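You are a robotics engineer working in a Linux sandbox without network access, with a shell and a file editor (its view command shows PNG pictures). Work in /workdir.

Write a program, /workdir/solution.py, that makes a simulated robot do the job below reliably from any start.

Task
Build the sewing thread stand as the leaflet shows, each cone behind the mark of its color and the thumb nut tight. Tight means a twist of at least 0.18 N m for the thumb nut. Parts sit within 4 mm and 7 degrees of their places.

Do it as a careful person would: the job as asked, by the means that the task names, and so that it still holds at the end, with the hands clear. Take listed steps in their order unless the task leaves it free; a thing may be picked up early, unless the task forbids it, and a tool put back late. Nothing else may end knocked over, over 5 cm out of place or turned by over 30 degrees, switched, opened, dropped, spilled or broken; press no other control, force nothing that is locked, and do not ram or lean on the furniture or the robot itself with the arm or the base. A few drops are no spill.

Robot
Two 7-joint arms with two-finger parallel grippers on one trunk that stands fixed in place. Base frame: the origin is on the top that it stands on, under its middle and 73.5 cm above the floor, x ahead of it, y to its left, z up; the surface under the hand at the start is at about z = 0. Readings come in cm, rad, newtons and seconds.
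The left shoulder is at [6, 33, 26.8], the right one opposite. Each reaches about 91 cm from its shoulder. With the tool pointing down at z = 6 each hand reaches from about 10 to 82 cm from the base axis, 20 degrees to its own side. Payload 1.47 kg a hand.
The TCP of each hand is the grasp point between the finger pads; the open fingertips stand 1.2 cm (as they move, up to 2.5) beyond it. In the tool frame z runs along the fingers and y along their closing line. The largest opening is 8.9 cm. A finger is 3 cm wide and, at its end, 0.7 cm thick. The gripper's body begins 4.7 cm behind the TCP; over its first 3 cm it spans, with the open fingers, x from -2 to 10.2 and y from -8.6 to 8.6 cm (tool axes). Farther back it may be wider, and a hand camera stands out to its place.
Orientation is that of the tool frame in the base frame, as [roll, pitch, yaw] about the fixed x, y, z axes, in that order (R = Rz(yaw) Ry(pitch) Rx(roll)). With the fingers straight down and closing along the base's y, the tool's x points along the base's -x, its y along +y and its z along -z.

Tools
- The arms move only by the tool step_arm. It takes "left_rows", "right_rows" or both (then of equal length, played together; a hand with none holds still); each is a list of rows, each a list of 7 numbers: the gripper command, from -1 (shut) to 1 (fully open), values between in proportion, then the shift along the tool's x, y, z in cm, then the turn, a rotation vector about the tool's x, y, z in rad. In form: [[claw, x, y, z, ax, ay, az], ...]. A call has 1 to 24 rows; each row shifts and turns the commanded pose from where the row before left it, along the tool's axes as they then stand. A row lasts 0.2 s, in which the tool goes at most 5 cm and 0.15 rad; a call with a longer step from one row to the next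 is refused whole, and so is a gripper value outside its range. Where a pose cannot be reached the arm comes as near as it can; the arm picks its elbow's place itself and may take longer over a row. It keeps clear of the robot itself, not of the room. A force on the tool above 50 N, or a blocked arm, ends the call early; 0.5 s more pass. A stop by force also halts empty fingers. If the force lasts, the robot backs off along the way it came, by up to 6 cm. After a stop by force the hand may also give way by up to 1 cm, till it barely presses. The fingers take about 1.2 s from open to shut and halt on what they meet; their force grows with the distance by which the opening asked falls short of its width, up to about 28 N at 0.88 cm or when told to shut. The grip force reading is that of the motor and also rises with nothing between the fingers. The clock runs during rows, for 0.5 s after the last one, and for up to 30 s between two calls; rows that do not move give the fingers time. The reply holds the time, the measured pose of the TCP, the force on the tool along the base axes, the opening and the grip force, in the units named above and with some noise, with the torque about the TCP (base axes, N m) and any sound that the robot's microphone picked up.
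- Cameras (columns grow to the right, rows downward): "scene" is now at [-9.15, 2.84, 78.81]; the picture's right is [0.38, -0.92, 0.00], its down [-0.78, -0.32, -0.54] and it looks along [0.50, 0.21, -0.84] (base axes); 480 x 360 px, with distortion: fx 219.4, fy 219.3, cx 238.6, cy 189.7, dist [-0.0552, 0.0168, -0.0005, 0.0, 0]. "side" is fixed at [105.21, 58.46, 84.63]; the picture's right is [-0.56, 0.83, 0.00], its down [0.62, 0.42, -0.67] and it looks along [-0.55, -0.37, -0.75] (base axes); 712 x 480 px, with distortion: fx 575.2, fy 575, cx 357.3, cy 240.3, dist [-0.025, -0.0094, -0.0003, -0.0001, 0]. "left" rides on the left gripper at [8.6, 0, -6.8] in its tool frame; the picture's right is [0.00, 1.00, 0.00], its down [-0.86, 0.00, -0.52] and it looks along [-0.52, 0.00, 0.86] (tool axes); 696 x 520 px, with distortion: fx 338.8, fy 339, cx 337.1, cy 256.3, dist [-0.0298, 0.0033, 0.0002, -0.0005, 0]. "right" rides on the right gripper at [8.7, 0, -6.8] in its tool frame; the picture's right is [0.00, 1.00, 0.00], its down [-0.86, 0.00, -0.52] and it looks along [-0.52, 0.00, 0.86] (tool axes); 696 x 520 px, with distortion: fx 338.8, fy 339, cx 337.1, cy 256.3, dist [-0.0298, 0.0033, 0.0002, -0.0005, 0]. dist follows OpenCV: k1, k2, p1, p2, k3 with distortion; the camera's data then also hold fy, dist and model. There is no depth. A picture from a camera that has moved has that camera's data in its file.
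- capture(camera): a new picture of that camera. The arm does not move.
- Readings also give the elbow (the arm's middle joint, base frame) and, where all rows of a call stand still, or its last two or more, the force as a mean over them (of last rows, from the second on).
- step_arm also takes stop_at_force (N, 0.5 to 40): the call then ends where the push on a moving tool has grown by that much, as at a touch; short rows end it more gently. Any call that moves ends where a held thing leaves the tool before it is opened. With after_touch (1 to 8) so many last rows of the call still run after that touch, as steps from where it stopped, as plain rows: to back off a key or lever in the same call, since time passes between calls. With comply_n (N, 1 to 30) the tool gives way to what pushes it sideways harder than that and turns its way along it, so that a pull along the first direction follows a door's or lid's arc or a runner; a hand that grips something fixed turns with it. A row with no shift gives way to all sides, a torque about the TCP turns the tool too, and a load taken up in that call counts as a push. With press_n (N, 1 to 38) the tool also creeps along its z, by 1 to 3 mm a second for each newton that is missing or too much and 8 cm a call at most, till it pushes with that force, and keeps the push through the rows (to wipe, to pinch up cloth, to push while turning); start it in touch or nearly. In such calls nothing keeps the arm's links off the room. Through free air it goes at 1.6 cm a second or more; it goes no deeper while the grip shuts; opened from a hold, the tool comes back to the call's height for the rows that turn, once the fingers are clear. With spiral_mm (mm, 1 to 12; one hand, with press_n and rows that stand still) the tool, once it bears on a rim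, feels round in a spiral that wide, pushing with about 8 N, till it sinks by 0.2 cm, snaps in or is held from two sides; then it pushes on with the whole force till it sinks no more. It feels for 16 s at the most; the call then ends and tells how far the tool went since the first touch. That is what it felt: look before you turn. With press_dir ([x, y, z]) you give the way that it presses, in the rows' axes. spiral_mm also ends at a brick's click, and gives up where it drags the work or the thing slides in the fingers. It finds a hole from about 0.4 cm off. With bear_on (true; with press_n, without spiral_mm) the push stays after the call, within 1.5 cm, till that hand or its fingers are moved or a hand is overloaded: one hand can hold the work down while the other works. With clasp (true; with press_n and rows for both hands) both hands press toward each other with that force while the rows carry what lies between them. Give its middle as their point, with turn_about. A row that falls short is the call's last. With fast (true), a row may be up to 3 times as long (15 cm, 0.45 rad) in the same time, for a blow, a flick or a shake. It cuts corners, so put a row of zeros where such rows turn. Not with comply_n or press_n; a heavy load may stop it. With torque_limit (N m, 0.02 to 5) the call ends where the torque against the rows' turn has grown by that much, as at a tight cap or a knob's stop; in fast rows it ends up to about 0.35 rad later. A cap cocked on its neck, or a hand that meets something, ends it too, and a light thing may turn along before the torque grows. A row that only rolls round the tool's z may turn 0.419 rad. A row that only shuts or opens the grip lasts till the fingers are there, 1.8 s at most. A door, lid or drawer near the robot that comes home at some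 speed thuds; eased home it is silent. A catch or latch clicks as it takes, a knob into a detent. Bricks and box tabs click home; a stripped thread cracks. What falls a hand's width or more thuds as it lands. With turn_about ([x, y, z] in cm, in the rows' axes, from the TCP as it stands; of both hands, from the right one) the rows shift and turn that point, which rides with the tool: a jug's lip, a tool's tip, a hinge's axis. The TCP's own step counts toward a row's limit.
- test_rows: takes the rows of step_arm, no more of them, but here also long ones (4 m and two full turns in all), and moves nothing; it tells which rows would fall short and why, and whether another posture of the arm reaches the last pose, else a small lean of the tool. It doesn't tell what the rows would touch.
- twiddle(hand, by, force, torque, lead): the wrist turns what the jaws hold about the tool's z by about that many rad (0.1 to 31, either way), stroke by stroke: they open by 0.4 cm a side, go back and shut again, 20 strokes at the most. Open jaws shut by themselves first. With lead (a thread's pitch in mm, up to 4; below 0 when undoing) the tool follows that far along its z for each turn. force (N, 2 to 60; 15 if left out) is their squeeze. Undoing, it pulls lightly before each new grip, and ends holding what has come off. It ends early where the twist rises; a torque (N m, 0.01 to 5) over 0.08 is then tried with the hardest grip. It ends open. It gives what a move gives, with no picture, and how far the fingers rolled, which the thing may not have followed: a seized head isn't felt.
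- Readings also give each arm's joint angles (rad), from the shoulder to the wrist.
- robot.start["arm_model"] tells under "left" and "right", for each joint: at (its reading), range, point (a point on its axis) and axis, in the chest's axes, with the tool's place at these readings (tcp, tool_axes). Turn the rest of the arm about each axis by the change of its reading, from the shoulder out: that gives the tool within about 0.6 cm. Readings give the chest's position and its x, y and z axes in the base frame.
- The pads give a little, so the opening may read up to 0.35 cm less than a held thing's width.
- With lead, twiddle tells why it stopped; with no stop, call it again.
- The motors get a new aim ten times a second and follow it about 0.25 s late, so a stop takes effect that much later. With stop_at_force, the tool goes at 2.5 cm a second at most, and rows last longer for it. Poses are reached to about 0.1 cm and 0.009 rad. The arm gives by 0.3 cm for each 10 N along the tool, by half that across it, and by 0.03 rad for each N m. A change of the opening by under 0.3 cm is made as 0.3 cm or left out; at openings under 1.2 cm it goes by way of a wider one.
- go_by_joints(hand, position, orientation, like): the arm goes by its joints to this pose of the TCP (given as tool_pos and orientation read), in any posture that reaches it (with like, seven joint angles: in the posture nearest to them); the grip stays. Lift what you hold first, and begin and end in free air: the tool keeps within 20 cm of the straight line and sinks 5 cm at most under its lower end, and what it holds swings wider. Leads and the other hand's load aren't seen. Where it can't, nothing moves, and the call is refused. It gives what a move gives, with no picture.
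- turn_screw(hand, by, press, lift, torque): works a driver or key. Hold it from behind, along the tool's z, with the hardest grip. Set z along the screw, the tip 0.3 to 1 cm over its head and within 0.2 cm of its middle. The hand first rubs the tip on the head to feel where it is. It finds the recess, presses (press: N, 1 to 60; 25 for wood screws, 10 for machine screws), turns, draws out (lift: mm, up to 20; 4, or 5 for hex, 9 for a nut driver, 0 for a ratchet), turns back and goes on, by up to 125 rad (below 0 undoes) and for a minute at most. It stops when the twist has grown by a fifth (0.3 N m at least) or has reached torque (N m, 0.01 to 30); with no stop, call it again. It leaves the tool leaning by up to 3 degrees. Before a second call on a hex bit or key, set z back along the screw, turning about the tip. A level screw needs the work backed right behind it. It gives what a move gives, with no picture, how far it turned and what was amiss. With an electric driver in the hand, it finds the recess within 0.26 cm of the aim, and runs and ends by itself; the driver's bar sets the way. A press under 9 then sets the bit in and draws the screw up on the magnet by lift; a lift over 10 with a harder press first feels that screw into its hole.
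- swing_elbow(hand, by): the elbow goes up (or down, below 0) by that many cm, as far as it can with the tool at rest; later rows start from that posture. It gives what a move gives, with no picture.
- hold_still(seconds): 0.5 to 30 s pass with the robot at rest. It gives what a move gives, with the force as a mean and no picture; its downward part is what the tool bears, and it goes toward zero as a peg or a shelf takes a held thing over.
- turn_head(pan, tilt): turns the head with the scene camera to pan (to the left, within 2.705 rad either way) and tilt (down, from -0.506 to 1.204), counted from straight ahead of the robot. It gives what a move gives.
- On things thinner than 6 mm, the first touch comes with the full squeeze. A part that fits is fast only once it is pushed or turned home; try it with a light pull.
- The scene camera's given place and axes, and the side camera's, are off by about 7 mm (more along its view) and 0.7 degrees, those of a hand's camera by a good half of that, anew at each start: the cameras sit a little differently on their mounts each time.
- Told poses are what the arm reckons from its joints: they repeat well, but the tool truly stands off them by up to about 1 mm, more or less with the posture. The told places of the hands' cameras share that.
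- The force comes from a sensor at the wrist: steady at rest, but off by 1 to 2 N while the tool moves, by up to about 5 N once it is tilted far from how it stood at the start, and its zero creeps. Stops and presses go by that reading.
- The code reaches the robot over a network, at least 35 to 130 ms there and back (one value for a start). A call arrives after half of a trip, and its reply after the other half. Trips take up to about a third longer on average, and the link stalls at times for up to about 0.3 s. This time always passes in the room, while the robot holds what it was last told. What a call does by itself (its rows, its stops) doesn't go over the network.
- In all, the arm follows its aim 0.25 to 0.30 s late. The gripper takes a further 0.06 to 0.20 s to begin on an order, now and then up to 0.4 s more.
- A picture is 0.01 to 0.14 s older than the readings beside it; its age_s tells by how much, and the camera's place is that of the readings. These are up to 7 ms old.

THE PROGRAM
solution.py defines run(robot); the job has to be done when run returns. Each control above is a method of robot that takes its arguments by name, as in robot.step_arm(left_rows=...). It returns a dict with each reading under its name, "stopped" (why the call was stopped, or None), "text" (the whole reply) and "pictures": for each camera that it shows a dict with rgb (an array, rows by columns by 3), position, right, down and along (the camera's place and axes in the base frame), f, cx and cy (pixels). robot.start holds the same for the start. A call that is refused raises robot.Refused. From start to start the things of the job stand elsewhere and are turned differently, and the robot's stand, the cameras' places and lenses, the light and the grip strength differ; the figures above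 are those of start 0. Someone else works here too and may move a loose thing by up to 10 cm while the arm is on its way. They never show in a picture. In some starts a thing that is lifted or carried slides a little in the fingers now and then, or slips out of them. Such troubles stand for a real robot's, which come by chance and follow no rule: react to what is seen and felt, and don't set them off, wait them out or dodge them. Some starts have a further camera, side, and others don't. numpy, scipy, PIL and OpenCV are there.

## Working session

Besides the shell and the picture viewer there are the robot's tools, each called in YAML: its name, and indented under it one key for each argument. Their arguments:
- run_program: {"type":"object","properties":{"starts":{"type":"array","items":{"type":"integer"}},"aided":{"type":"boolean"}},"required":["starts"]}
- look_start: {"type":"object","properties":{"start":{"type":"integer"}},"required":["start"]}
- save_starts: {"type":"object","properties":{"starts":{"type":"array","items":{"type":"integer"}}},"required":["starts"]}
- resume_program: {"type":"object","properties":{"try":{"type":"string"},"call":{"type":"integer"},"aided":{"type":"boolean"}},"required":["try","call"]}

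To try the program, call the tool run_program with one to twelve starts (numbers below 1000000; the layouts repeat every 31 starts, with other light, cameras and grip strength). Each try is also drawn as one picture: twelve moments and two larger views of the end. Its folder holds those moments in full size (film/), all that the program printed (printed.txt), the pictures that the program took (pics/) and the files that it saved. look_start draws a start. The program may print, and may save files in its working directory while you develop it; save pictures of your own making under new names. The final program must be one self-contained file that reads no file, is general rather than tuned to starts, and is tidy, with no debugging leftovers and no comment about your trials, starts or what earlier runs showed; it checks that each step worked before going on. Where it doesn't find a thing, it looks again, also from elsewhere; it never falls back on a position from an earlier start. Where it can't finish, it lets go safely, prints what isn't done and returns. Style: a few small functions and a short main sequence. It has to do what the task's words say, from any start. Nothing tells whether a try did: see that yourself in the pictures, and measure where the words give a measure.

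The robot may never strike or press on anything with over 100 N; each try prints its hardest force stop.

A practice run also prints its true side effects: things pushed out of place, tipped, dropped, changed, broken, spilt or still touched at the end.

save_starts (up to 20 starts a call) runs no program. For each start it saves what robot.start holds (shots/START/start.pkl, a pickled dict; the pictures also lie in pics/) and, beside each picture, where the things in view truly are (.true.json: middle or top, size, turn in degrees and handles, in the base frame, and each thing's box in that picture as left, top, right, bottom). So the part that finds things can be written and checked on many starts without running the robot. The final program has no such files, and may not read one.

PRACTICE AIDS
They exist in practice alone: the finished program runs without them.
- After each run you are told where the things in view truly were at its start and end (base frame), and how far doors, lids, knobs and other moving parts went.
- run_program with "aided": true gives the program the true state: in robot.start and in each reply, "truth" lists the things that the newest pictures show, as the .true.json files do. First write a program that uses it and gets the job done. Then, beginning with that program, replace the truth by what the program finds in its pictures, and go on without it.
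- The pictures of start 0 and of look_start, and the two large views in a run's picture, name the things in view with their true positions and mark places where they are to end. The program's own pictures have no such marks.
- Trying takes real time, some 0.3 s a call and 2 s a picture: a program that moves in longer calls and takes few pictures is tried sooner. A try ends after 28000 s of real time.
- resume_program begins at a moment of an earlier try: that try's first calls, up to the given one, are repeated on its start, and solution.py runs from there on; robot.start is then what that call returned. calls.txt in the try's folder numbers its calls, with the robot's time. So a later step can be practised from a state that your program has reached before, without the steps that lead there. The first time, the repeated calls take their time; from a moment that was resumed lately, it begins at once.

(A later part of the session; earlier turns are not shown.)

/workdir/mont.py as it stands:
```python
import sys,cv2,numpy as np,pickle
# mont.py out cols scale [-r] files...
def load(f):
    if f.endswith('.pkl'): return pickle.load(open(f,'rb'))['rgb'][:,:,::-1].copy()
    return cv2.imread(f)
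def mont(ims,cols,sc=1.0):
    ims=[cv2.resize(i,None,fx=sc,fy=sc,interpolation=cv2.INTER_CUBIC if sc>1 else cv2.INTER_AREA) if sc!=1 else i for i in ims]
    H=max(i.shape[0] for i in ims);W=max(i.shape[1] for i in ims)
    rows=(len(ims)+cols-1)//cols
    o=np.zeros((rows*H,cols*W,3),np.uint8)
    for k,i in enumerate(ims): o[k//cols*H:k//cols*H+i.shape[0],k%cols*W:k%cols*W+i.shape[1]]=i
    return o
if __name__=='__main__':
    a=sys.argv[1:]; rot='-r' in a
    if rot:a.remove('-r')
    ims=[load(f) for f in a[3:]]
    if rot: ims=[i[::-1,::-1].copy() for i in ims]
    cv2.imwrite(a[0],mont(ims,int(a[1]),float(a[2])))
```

```bash
cd /workdir; cut -c1-200 runs/004_start0/printed.txt | head -36 | sed 's/F \[.*\] gap 8.88//' ; python3 mont.py /tmp/m.png 2 1.25 -r runs/004_start0/{foot_top,foot_45,sock_top,mast_side,mast_head,mast_top}.pkl
```

```text
right -> [ 35 -30  42] err [-0.08 -0.08  0.05] 0.002  t 2.2 q [0.501, -0.599, -0.246, 2.0, -0.138, 1.723, -2.866]
left -> [41.5  40.27 28.  ] err [-0.02  0.01  0.03] 0.0  t 3.0 q [-0.944, -0.494, 0.613, 2.265, 0.286, 1.304, 2.674]
left -> [50.    7.18 28.  ] err [ 0.05 -0.04 -0.1 ] 0.007  t 6.0 q [-0.014, 0.625, 1.089, 1.358, -0.808, 1.922, 2.585]
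left -> [50.    7.18 13.86] err [-0.06 -0.05  0.11] 0.005  t 7.3 q [-0.072, 0.752, 1.049, 1.625, -0.904, 1.648, 2.74]
left -> [50.   14.77 11.59] err [ 0.03  0.   -0.  ] 0.004  t 9.2 q [-1.044, 0.808, 1.457, 2.21, -0.784, 0.881, 2.435]
left -> [50.    3.33  8.86] err [-0.05  0.03 -0.  ] 0.007  t 11.2 q [0.105, 0.862, 0.915, 1.522, -0.916, 1.604, 2.78]
left -> [49.95  3.36 28.  ] err [-0.06  0.07 -0.04] 0.004  t 12.8 q [0.161, 0.689, 1.005, 1.206, -0.82, 1.974, 2.588]
left -> [67.   18.21 28.  ] err [0.1  0.03 0.07] 0.006  t 15.5 q [-0.812, 0.993, 1.414, 1.388, -0.361, 1.223, 1.97]
left -> [67.   18.21 16.62] err [-0.09  0.02 -0.04] 0.003  t 16.8 q [-0.833, 1.107, 1.304, 1.559, -0.44, 1.019, 1.915]
left -> [67.   10.69 19.88] err [0.07 0.03 0.06] 0.006  t 18.0 q [-0.681, 1.063, 1.307, 1.496, -0.428, 1.002, 2.03]
left -> [67.07 10.72 28.  ] err [-0.11 -0.04 -0.02] 0.003  t 19.2 q [-0.66, 0.981, 1.374, 1.37, -0.37, 1.154, 2.063]
left -> [67.    5.09 28.  ] err [-0.08  1.92  0.05] 0.38  t 21.5 q [0.3, 1.037, 0.744, 0.365, -0.717, 1.861, 2.107]
left -> [67.    5.09 20.05] err [-0.31  1.44  6.09] 0.298  t 22.5 q [0.356, 1.066, 0.668, 0.351, -0.731, 1.868, 2.107]
left -> [66.69  6.53 28.  ] err [-0.22  0.14 -1.06] 0.003  t 23.7 q [0.34, 1.031, 0.653, 0.396, -0.703, 1.861, 2.114]
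left -> [77.23 21.93 28.  ] err [-10.71 -15.13  -1.04] 1.082  t 24.5 q [0.354, 1.051, 0.644, 0.354, -0.707, 1.874, 2.11]
left -> [77.23 21.93 11.04] err [-10.51 -14.47  15.18] 1.037  t 25.5 q [0.339, 1.025, 0.567, 0.417, -0.634, 1.845, 2.149]
left -> [66.72  7.46 28.  ] err [-0.1   0.04 -1.56] 0.002  t 26.4 q [0.344, 1.018, 0.531, 0.421, -0.6, 1.845, 2.142]
left -> [68.73 23.5  28.  ] err [0.03 0.06 0.18] 0.006  t 29.4 q [1.016, 0.396, -0.991, 1.719, 0.389, 0.801, 3.061]
left -> [68.73 23.5  11.72] err [-0.03  0.04 -0.16] 0.007  t 31.1 q [0.84, 0.595, -0.724, 1.895, 0.663, 0.445, 2.862]
left -> [68.7  23.54 28.  ] err [-0.11 -0.06  0.05] 0.002  t 32.7 q [1.012, 0.389, -0.983, 1.724, 0.377, 0.803, 3.06]
left -> [63.01  8.5  28.  ] err [ 0.06  0.   -0.03] 0.008  t 34.2 q [1.822, 0.721, -1.457, 2.082, 0.878, 0.265, 3.065]
left -> [63.01  8.5  18.6 ] err [ 0.    0.01 -0.05] 0.008  t 35.4 q [1.651, 0.796, -1.173, 2.075, 1.281, 0.113, 2.77]
left -> [63.01  8.51 28.  ] err [-0.06 -0.06  0.03] 0.001  t 36.6 q [1.833, 0.822, -1.51, 2.054, 1.04, 0.367, 2.962]
left -> [49.73 32.2  28.  ] err [-0.01  0.04 -0.07] 0.007  t 38.6 q [2.257, 0.754, -2.32, 2.546, 0.939, 0.709, 2.485]
left -> [49.73 32.2   7.07] err [ 0.12  0.14 -0.  ] 0.003  t 40.7 q [1.553, 0.536, -1.332, 2.553, 2.032, 0.326, 1.588]
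left -> [56.07 32.2   6.46] err [-0.06 -0.08 -0.  ] 0.006  t 42.9 q [0.684, 1.007, -1.002, 1.447, 0.663, 1.637, 2.733]
left -> [56.01 32.12 25.  ] err [0.03 0.07 0.05] 0.001  t 44.5 q [0.613, 0.826, -1.087, 1.133, 0.534, 2.032, 2.787]
left -> [29.5  23.48 25.  ] err [ 0.07 -0.13  0.03] 0.003  t 47.9 q [2.428, 0.927, -2.735, 2.693, 0.834, 1.667, 1.002]
left -> [29.5  23.48 11.32] err [-0.05  0.08 -0.03] 0.007  t 49.3 q [2.433, 0.7, -2.484, 2.936, 1.063, 1.253, 0.766]
left -> [29.45 23.56 25.  ] err [-0.12 -0.05  0.05] 0.007  t 50.8 q [2.424, 0.941, -2.738, 2.697, 0.826, 1.674, 1.005]
left -> [39.16 16.79 25.  ] err [ 0.07 -0.03  0.06] 0.01  t 52.5 q [2.44, 0.192, -2.353, 2.154, 0.599, 1.536, 0.766]
left -> [39.16 16.79 13.78] err [-0.07 -0.    0.04] 0.001  t 53.7 q [2.372, -0.028, -2.197, 2.335, 0.527, 1.166, 0.747]
left -> [39.09 16.79 25.  ] err [ 0.01  0.12 -0.09] 0.008  t 54.9 q [2.424, 0.209, -2.34, 2.164, 0.604, 1.532, 0.77]
left -> [32.2   4.83 25.  ] err [ 0.01 -0.04  0.1 ] 0.01  t 57.5 q [2.302, 0.874, -1.733, 1.906, 0.393, 1.67, 1.936]
left -> [32.2   4.83 12.86] err [ 0.09 -0.02 -0.04] 0.004  t 58.9 q [2.258, 0.969, -1.517, 2.093, 0.56, 1.412, 1.963]
left -> [32.29  4.81 25.  ] err [-0.12  0.05  0.07] 0.005  t 60.3 q [2.318, 0.874, -1.742, 1.92, 0.394, 1.658, 1.944]
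```

View /tmp/m.png

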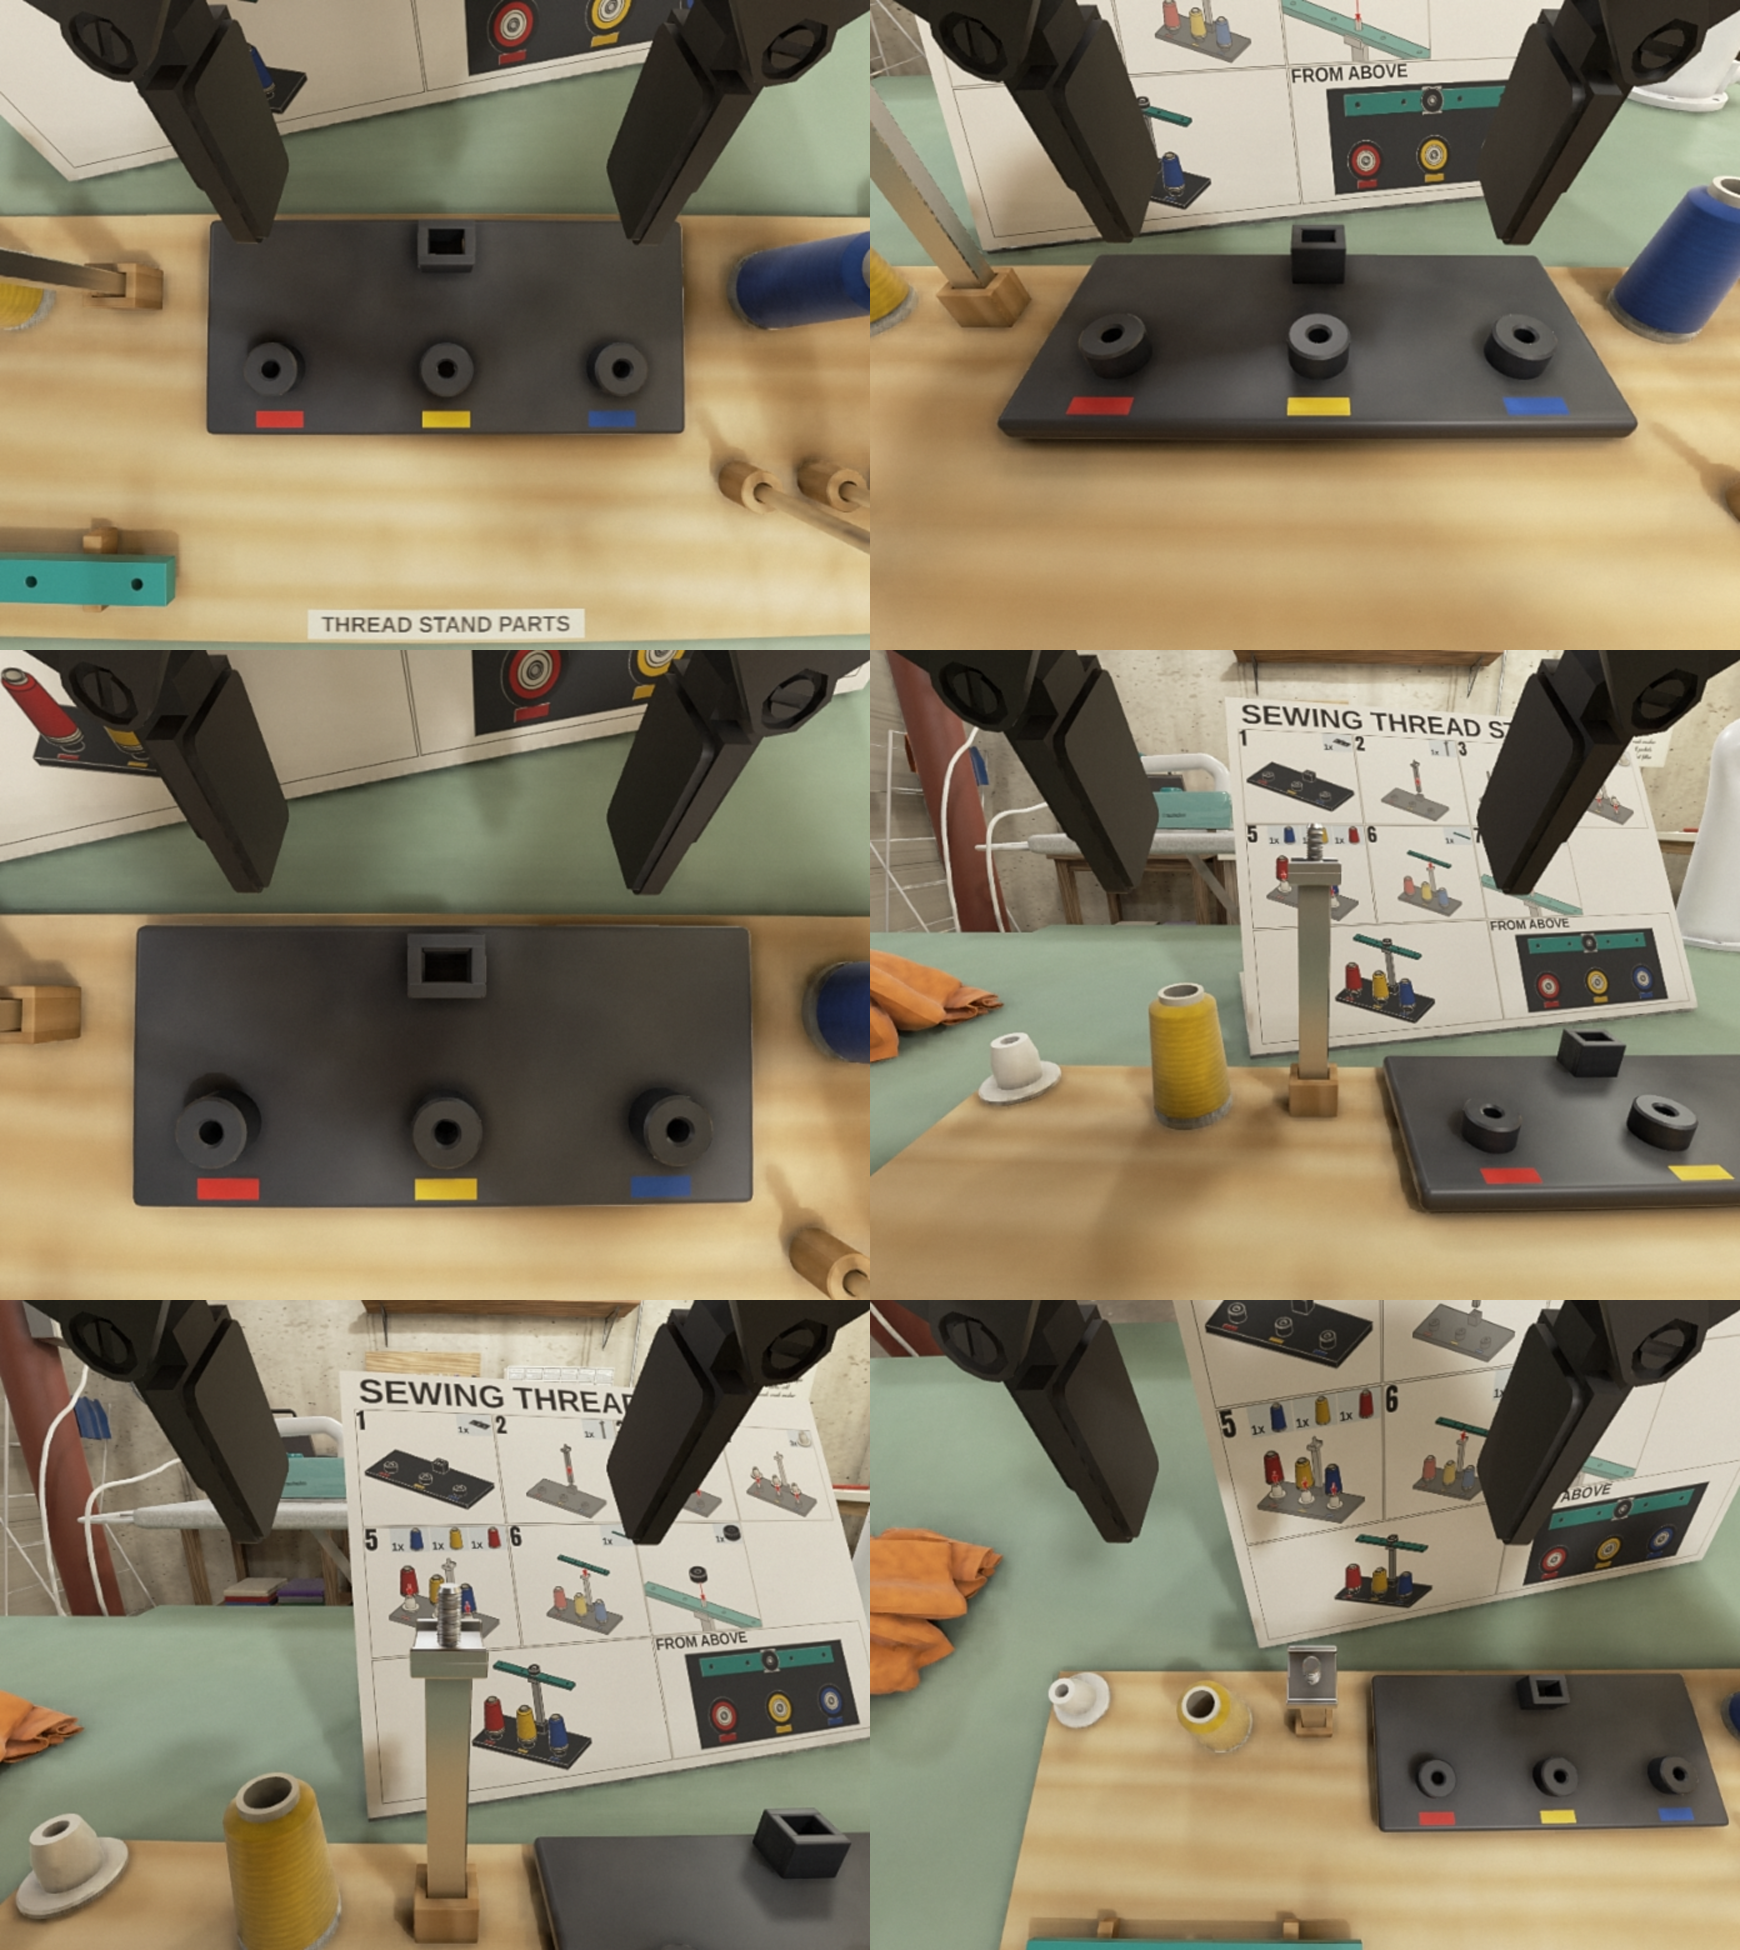

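```bash
cd /workdir; python3 mont.py /tmp/m.png 3 0.95 -r runs/004_start0/{guide_side,mast_head2,holder_side,holder_top,spin_side,cone_side,cone_top,nut_top,nut_side,grip0,grip1,grip3}.pkl
```

```text
(no output)
```

View /tmp/m.png

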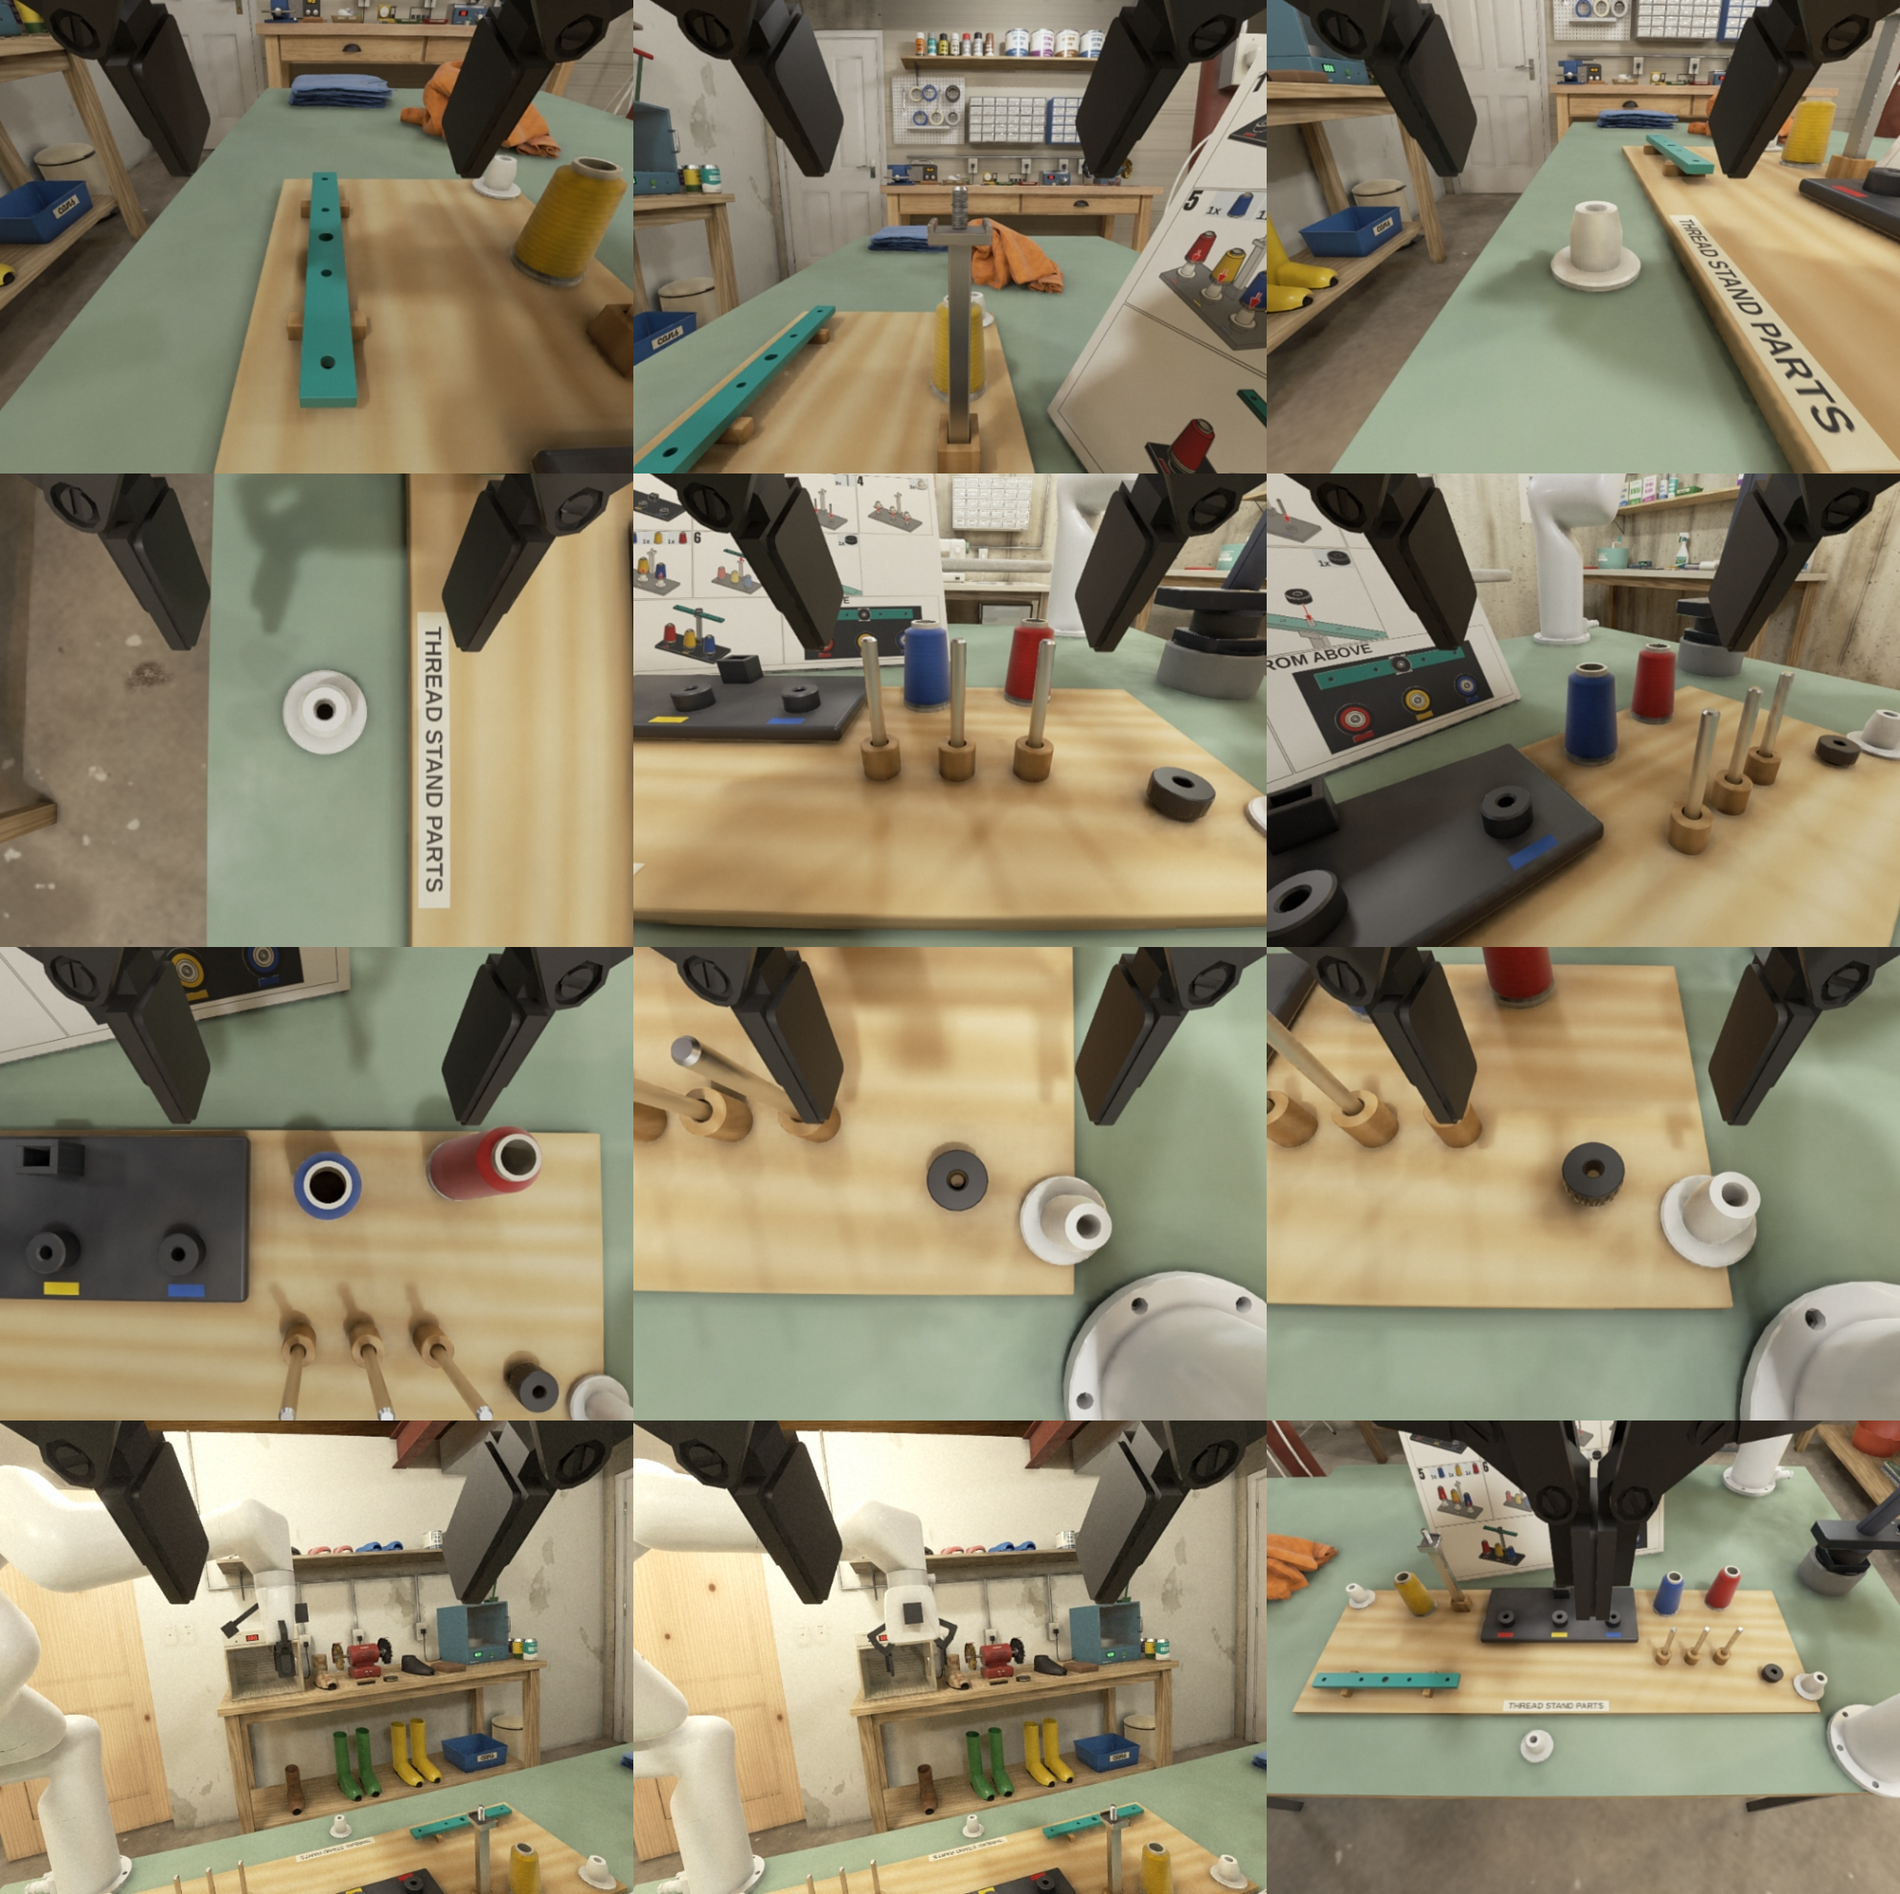

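```bash
cd /workdir; python3 mont.py /tmp/m.png 6 0.42 -r $(for s in $(seq 10 39); do echo shots/$s/pics/000_left.png; done)
cat > dev/kin.py <<'E'
import numpy as np
from scipy.spatial.transform import Rotation as Rot
def fk(m,q,chest=np.array([0,0,26.8])):
    R=np.eye(3);t=np.zeros(3);pts=[];ax=[]
    for p,a,q0,qi in zip(m['point'],m['axis'],m['at'],q):
        p=np.array(p);a=np.array(a)/np.linalg.norm(a)
        pts.append(R@p+t+chest);ax.append(R@a)
        Q=Rot.from_rotvec(a*(qi-q0)).as_matrix()
        t=t+R@(p-Q@p);R=R@Q
    return R@np.array(m['tcp'])+t+chest,R@np.array(m['tool_axes']).T,np.array(pts),np.array(ax)
E
python3 - <<'E'
import pickle,glob,sys
sys.path.insert(0,'dev')
from kin import *
np.set_printoptions(precision=3,suppress=True)
d=pickle.load(open('shots/0/start.pkl','rb'))
for h in ['left','right']:
    m=d['arm_model'][h]
    for x in fk(m,np.zeros(7)): print(x)
m=d['arm_model']['left']
for f in sorted(glob.glob('runs/004_start0/*.pkl'))[:8]:
    st=pickle.load(open(f,'rb'))['st']
    p,R,_,_=fk(m,st['left_joint angles'])
    print(f[16:],p-st['left_tool_pos'],Rot.from_matrix(R.T@Rot.from_euler('xyz',st['left_orientation']).as_matrix()).magnitude().round(4))
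E
```

```text
[ -4.084  33.012 115.022]
[[-1. -0. -0.]
 [ 0. -1.  0.]
 [-0.  0.  1.]]
[[  6.     33.     26.8  ]
 [  6.     33.     26.8  ]
 [  6.001  33.005  56.104]
 [ 11.258  33.005  56.101]
 [  3.514  33.     90.345]
 [  3.514  33.     90.345]
 [ -4.089  33.007 100.042]]
[[ 0.  0. -1.]
 [ 0.  1.  0.]
 [-0.  0. -1.]
 [ 0.  1. -0.]
 [-0. -0. -1.]
 [ 0.  1. -0.]
 [ 0. -0. -1.]]
[ -4.089 -32.997 115.038]
[[-1.  0. -0.]
 [-0. -1. -0.]
 [-0. -0.  1.]]
[[  6.    -33.     26.8  ]
 [  6.    -33.     26.8  ]
 [  6.001 -32.998  56.103]
 [ 11.255 -33.003  56.105]
 [  3.509 -33.003  90.356]
 [  3.509 -33.003  90.356]
 [ -4.087 -32.999 100.058]]
[[ 0.  0.  1.]
 [ 0.  1.  0.]
 [ 0. -0.  1.]
 [-0.  1.  0.]
 [ 0.  0.  1.]
 [-0.  1.  0.]
 [-0. -0.  1.]]Traceback (most recent call last):
  File "<stdin>", line 12, in <module>
KeyError: 'left_joint angles'
```

View /tmp/m.png

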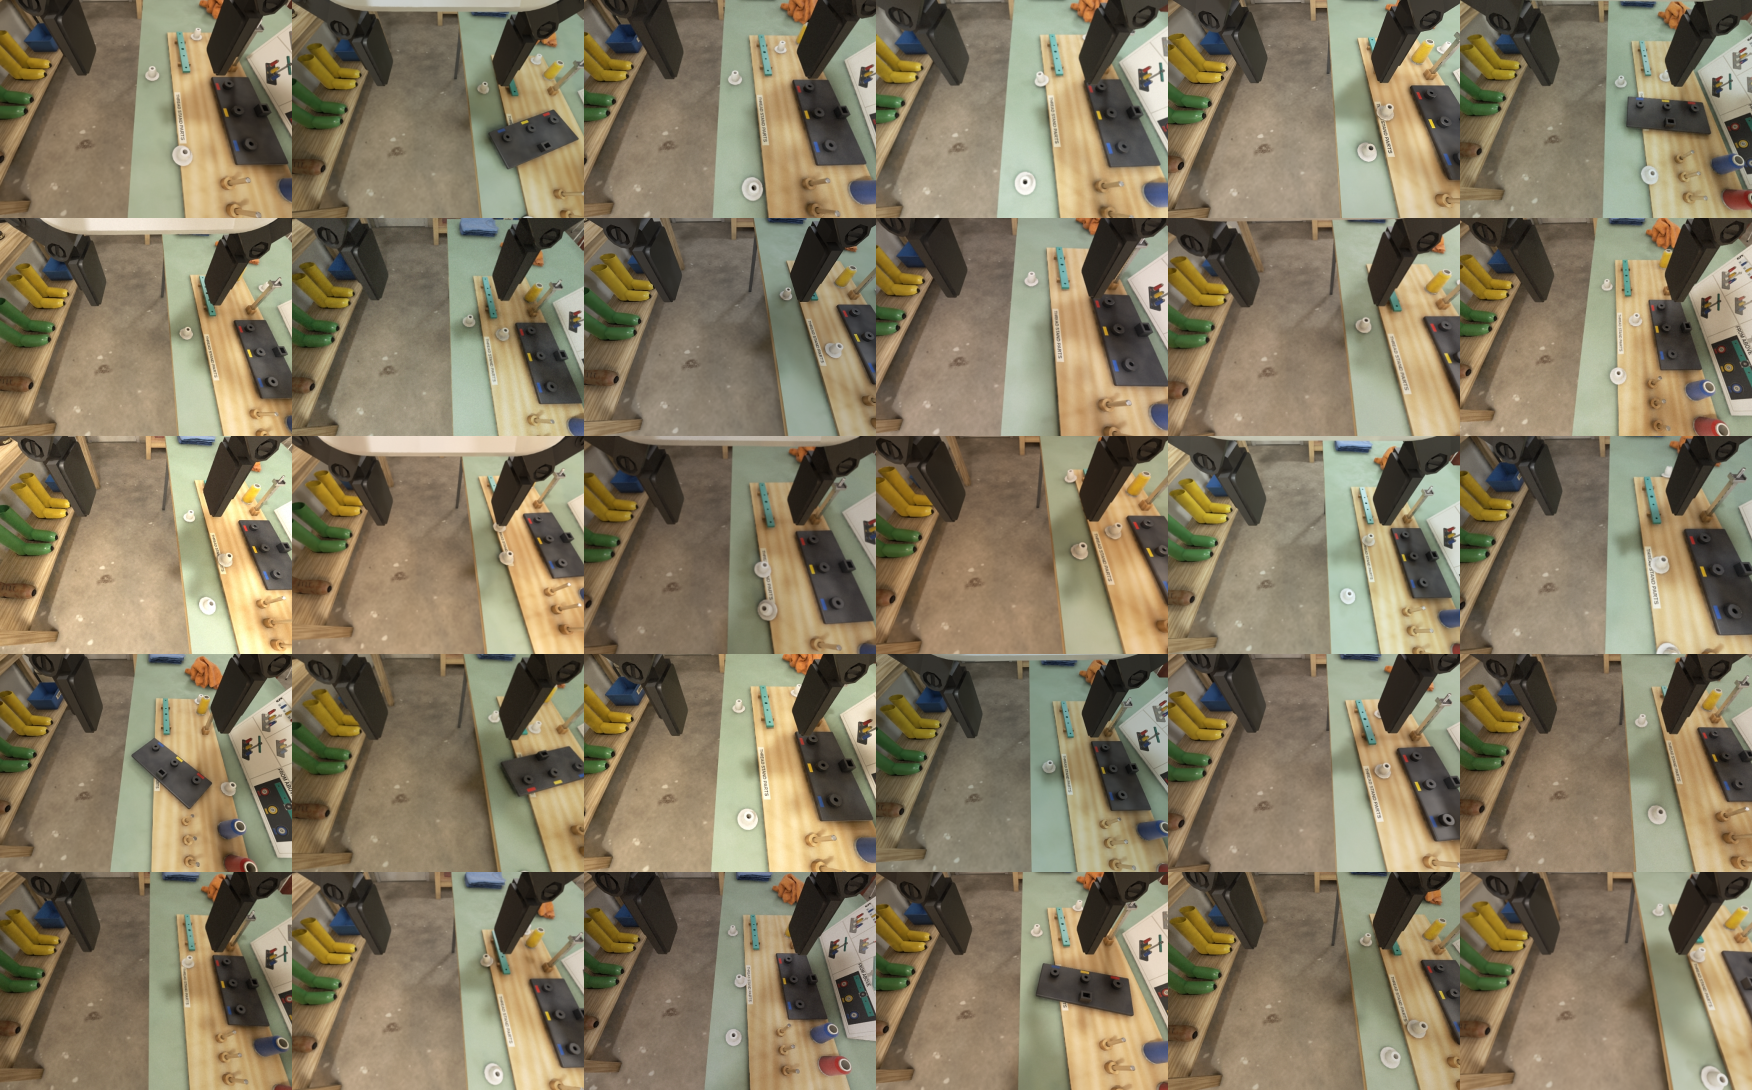

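```bash
cd /workdir; python3 - <<'E'
import pickle,glob,sys
sys.path.insert(0,'dev')
from kin import *
np.set_printoptions(precision=2,suppress=True,linewidth=200)
p=pickle.load(open('runs/004_start0/foot_top.pkl','rb'));print(p['st'], {k:v for k,v in p.items() if k not in('st','rgb')})
for s in range(0,40):
    d=pickle.load(open(f'shots/{s}/start.pkl','rb'))
    h='left'
    c=d['pictures'][h];R=Rot.from_euler('xyz',d[h+'_orientation']).as_matrix()
    print(s,R.T@(c['position']-d[h+'_tool_pos']),R.T@c['along'],R.T@c['right'],c['f'],c['cx'],c['cy'],c['dist'][:2],c['rgb'].shape,d[h+'_finger_gap'])
E
```

```text
{'stopped': None, 'text': 'taken', 'taken': ''} {'position': array([49.94, 11.29, 24.03]), 'right': array([ 1., -0.,  0.]), 'down': array([-0.  , -1.  ,  0.04]), 'along': array([ 0.  , -0.04, -1.  ]), 'f': 338.8, 'cx': 337.1, 'cy': 256.3, 'fy': 339.0, 'dist': array([-0.03,  0.  ,  0.  , -0.  ,  0.  ]), 'model': 'radial', 'age_s': 0.082}
0 [ 8.67 -0.1  -6.73] [-0.52 -0.    0.86] [-0.  1.  0.] 338.8 337.1 256.3 [-0.03  0.  ] (520, 696, 3) 8.88
1 [ 8.6   0.06 -6.7 ] [-0.52  0.    0.86] [0. 1. 0.] 338.8 337.1 256.3 [-0.03  0.  ] (520, 696, 3) 8.87
2 [ 8.66  0.08 -6.72] [-0.52 -0.    0.86] [0. 1. 0.] 338.8 337.1 256.3 [-0.03  0.  ] (520, 696, 3) 8.88
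3 [ 8.57  0.02 -6.74] [-0.52  0.    0.86] [ 0.  1. -0.] 338.8 337.1 256.3 [-0.03  0.  ] (520, 696, 3) 8.88
4 [ 8.66  0.08 -6.7 ] [-0.52 -0.    0.86] [0. 1. 0.] 338.8 337.1 256.3 [-0.03  0.  ] (520, 696, 3) 8.88
5 [ 8.71 -0.06 -6.69] [-0.52 -0.    0.86] [-0.  1.  0.] 338.8 337.1 256.3 [-0.03  0.  ] (520, 696, 3) 8.88
6 [ 8.66 -0.05 -6.76] [-0.52 -0.    0.86] [-0.  1.  0.] 338.8 337.1 256.3 [-0.03  0.  ] (520, 696, 3) 8.88
7 [ 8.74  0.05 -6.74] [-0.52 -0.    0.86] [-0.  1.  0.] 338.8 337.1 256.3 [-0.03  0.  ] (520, 696, 3) 8.88
8 [ 8.62 -0.05 -6.72] [-0.52  0.    0.86] [ 0.  1. -0.] 338.8 337.1 256.3 [-0.03  0.  ] (520, 696, 3) 8.88
9 [ 8.59 -0.03 -6.76] [-0.52 -0.    0.86] [0. 1. 0.] 338.8 337.1 256.3 [-0.03  0.  ] (520, 696, 3) 8.88
10 [ 8.61 -0.04 -6.74] [-0.52  0.    0.86] [0. 1. 0.] 338.8 337.1 256.3 [-0.03  0.  ] (520, 696, 3) 8.88
11 [ 8.72  0.   -6.75] [-0.52  0.    0.86] [ 0.  1. -0.] 338.8 337.1 256.3 [-0.03  0.  ] (520, 696, 3) 8.88
12 [ 8.58  0.07 -6.74] [-0.52  0.    0.86] [ 0.  1. -0.] 338.8 337.1 256.3 [-0.03  0.  ] (520, 696, 3) 8.88
13 [ 8.58  0.04 -6.69] [-0.52  0.    0.86] [ 0.  1. -0.] 338.8 337.1 256.3 [-0.03  0.  ] (520, 696, 3) 8.88
14 [ 8.58  0.02 -6.72] [-0.52 -0.    0.85] [-0.  1.  0.] 338.8 337.1 256.3 [-0.03  0.  ] (520, 696, 3) 8.88
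15 [ 8.63  0.07 -6.72] [-0.52 -0.    0.86] [-0.  1.  0.] 338.8 337.1 256.3 [-0.03  0.  ] (520, 696, 3) 8.88
16 [ 8.54  0.08 -6.59] [-0.52  0.    0.86] [-0.  1. -0.] 338.8 337.1 256.3 [-0.03  0.  ] (520, 696, 3) 8.87
17 [ 8.68 -0.07 -6.73] [-0.52 -0.    0.85] [-0.  1.  0.] 338.8 337.1 256.3 [-0.03  0.  ] (520, 696, 3) 8.89
18 [ 8.7  -0.07 -6.74] [-0.52  0.    0.86] [0. 1. 0.] 338.8 337.1 256.3 [-0.03  0.  ] (520, 696, 3) 8.87
19 [ 8.6  -0.06 -6.72] [-0.52  0.    0.86] [ 0.  1. -0.] 338.8 337.1 256.3 [-0.03  0.  ] (520, 696, 3) 8.88
20 [ 8.64 -0.09 -6.7 ] [-0.52  0.    0.86] [-0.  1. -0.] 338.8 337.1 256.3 [-0.03  0.  ] (520, 696, 3) 8.88
21 [ 8.63  0.08 -6.74] [-0.52 -0.    0.86] [0. 1. 0.] 338.8 337.1 256.3 [-0.03  0.  ] (520, 696, 3) 8.87
22 [ 8.62  0.11 -6.7 ] [-0.52  0.    0.86] [0. 1. 0.] 338.8 337.1 256.3 [-0.03  0.  ] (520, 696, 3) 8.87
23 [ 8.67  0.1  -6.72] [-0.52  0.    0.86] [-0.  1. -0.] 338.8 337.1 256.3 [-0.03  0.  ] (520, 696, 3) 8.88
24 [ 8.71  0.05 -6.75] [-0.52 -0.    0.86] [-0.  1.  0.] 338.8 337.1 256.3 [-0.03  0.  ] (520, 696, 3) 8.88
25 [ 8.64  0.06 -6.73] [-0.52  0.    0.86] [0. 1. 0.] 338.8 337.1 256.3 [-0.03  0.  ] (520, 696, 3) 8.88
26 [ 8.56  0.02 -6.74] [-0.52 -0.    0.86] [-0.  1. -0.] 338.8 337.1 256.3 [-0.03  0.  ] (520, 696, 3) 8.88
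27 [ 8.58  0.01 -6.74] [-0.52 -0.    0.86] [0. 1. 0.] 338.8 337.1 256.3 [-0.03  0.  ] (520, 696, 3) 8.88
28 [ 8.57  0.06 -6.72] [-0.52 -0.    0.86] [-0.  1. -0.] 338.8 337.1 256.3 [-0.03  0.  ] (520, 696, 3) 8.9
29 [ 8.72 -0.03 -6.71] [-0.52  0.    0.86] [-0.  1. -0.] 338.8 337.1 256.3 [-0.03  0.  ] (520, 696, 3) 8.88
30 [ 8.69 -0.03 -6.75] [-0.52 -0.    0.86] [0. 1. 0.] 338.8 337.1 256.3 [-0.03  0.  ] (520, 696, 3) 8.9
31 [ 8.72  0.05 -6.72] [-0.52 -0.    0.86] [0. 1. 0.] 338.8 337.1 256.3 [-0.03  0.  ] (520, 696, 3) 8.88
32 [ 8.61  0.04 -6.69] [-0.52 -0.    0.86] [-0.  1.  0.] 338.8 337.1 256.3 [-0.03  0.  ] (520, 696, 3) 8.88
33 [ 8.72  0.07 -6.74] [-0.52 -0.    0.86] [-0.  1.  0.] 338.8 337.1 256.3 [-0.03  0.  ] (520, 696, 3) 8.87
34 [ 8.58  0.05 -6.76] [-0.52 -0.    0.86] [-0.  1. -0.] 338.8 337.1 256.3 [-0.03  0.  ] (520, 696, 3) 8.88
35 [ 8.73 -0.02 -6.72] [-0.52  0.    0.86] [ 0.  1. -0.] 338.8 337.1 256.3 [-0.03  0.  ] (520, 696, 3) 8.88
36 [ 8.69 -0.09 -6.7 ] [-0.52  0.    0.85] [ 0.  1. -0.] 338.8 337.1 256.3 [-0.03  0.  ] (520, 696, 3) 8.89
37 [ 8.62  0.05 -6.74] [-0.52 -0.    0.86] [-0.  1.  0.] 338.8 337.1 256.3 [-0.03  0.  ] (520, 696, 3) 8.88
38 [ 8.63 -0.02 -6.75] [-0.52  0.    0.86] [ 0.  1. -0.] 338.8 337.1 256.3 [-0.03  0.  ] (520, 696, 3) 8.87
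39 [ 8.77 -0.01 -6.74] [-0.52 -0.    0.86] [-0.  1.  0.] 338.8 337.1 256.3 [-0.03  0.  ] (520, 696, 3) 8.89
```

```bash
cd /workdir; cat > dev/cam.py <<'E'
import numpy as np,cv2,pickle
from scipy.spatial.transform import Rotation as Rot
class View:
    def __init__(s,p,fix=np.zeros(6)):
        if isinstance(p,str): p=pickle.load(open(p,'rb'))
        s.p=p; s.rgb=p['rgb']; 
        R=np.array([p['right'],p['down'],p['along']]).T
        u,_,v=np.linalg.svd(R); s.R0=u@v; s.c0=np.array(p['position'],float); s.set(fix)
    def set(s,fix):
        s.R=s.R0@Rot.from_rotvec(fix[3:6]).as_matrix(); s.c=s.c0+s.R0@fix[:3]
    def proj(s,X):
        p=s.p; Y=(np.asarray(X,float)-s.c)@s.R
        x=Y[...,0]/Y[...,2];y=Y[...,1]/Y[...,2];r=x*x+y*y
        k1,k2,p1,p2,k3=p['dist']; g=1+r*(k1+r*(k2+r*k3))
        return np.stack([p['f']*(x*g+2*p1*x*y+p2*(r+2*x*x))+p['cx'],p['fy']*(y*g+p1*(r+2*y*y)+2*p2*x*y)+p['cy']],-1)
    def ray(s,uv):
        p=s.p;K=np.array([[p['f'],0,p['cx']],[0,p['fy'],p['cy']],[0,0,1]])
        uv=np.asarray(uv,float)
        n=cv2.undistortPoints(uv.reshape(-1,1,2),K,np.array(p['dist'],float)).reshape(uv.shape)
        return np.concatenate([n,np.ones(uv.shape[:-1]+(1,))],-1)@s.R.T
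    def hit(s,uv,z):
        d=s.ray(uv); return s.c+d*((z-s.c[2])/d[...,2])[...,None]
    def plane(s,o,a,b,ra,rb,k):
        A,B=np.meshgrid(np.arange(ra[0],ra[1],1/k),np.arange(rb[1],rb[0],-1/k))
        uv=s.proj(np.array(o)+A[...,None]*np.array(a)+B[...,None]*np.array(b)).astype(np.float32)
        im=cv2.remap(s.rgb,uv[...,0],uv[...,1],cv2.INTER_CUBIC)[:,:,::-1].copy()
        return im
def grid(im,ra,rb,k,step=0.5):
    im=im.copy()
    for a in np.arange(np.ceil(ra[0]/step)*step,ra[1],step):
        x=int(round((a-ra[0])*k)); 
        im[::4,min(x,im.shape[1]-1)]=(0,255,255) if abs(a-round(a))<1e-6 else (255,0,255)
        if abs(a-round(a))<1e-6: cv2.putText(im,'%g'%a,(x+2,12),0,0.45,(0,0,255))
    for b in np.arange(np.ceil(rb[0]/step)*step,rb[1],step):
        y=int(round((rb[1]-b)*k))
        im[min(y,im.shape[0]-1),::4]=(0,255,255) if abs(b-round(b))<1e-6 else (255,0,255)
        if abs(b-round(b))<1e-6: cv2.putText(im,'%g'%b,(2,y-2),0,0.45,(0,0,255))
    return im
E
cat > /tmp/a.py <<'E'
import sys;sys.path[:0]=['dev','.']
from cam import *
from mont import mont
D='runs/004_start0/'
def g(n,o,a,b,ra,rb,k,gam=1):
    im=View(D+n+'.pkl').plane(o,a,b,ra,rb,k); im=((im/255.)**gam*255).astype(np.uint8)
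    return grid(im,ra,rb,k)
X,Y,Z=np.eye(3)
ims=[g('holder_side',[52.4,32.2,0],-Y,Z,(-3,3),(-1.5,4.5),90,1.5),
g('mast_head2',[67,8.5,13],-Y,Z,(-3,3),(-2,4),90),
g('mast_head',[67,8.5,13],-X,Z,(-3,3),(-2,4),90),
g('sock_top',[50,6.5,4.5],-X,-Y,(-3,3),(-3,3),90,.6),
g('holder_top',[52.4,32.2,3.2],X,Y,(-3,3),(-3,3),90,1.5),
g('nut_top',[18,22,2.5],X,Y,(-3,3),(-3,3),90,.8)]
cv2.imwrite('/tmp/m.png',mont(ims,3))
E
python3 /tmp/a.py
```

```text
(no output)
```

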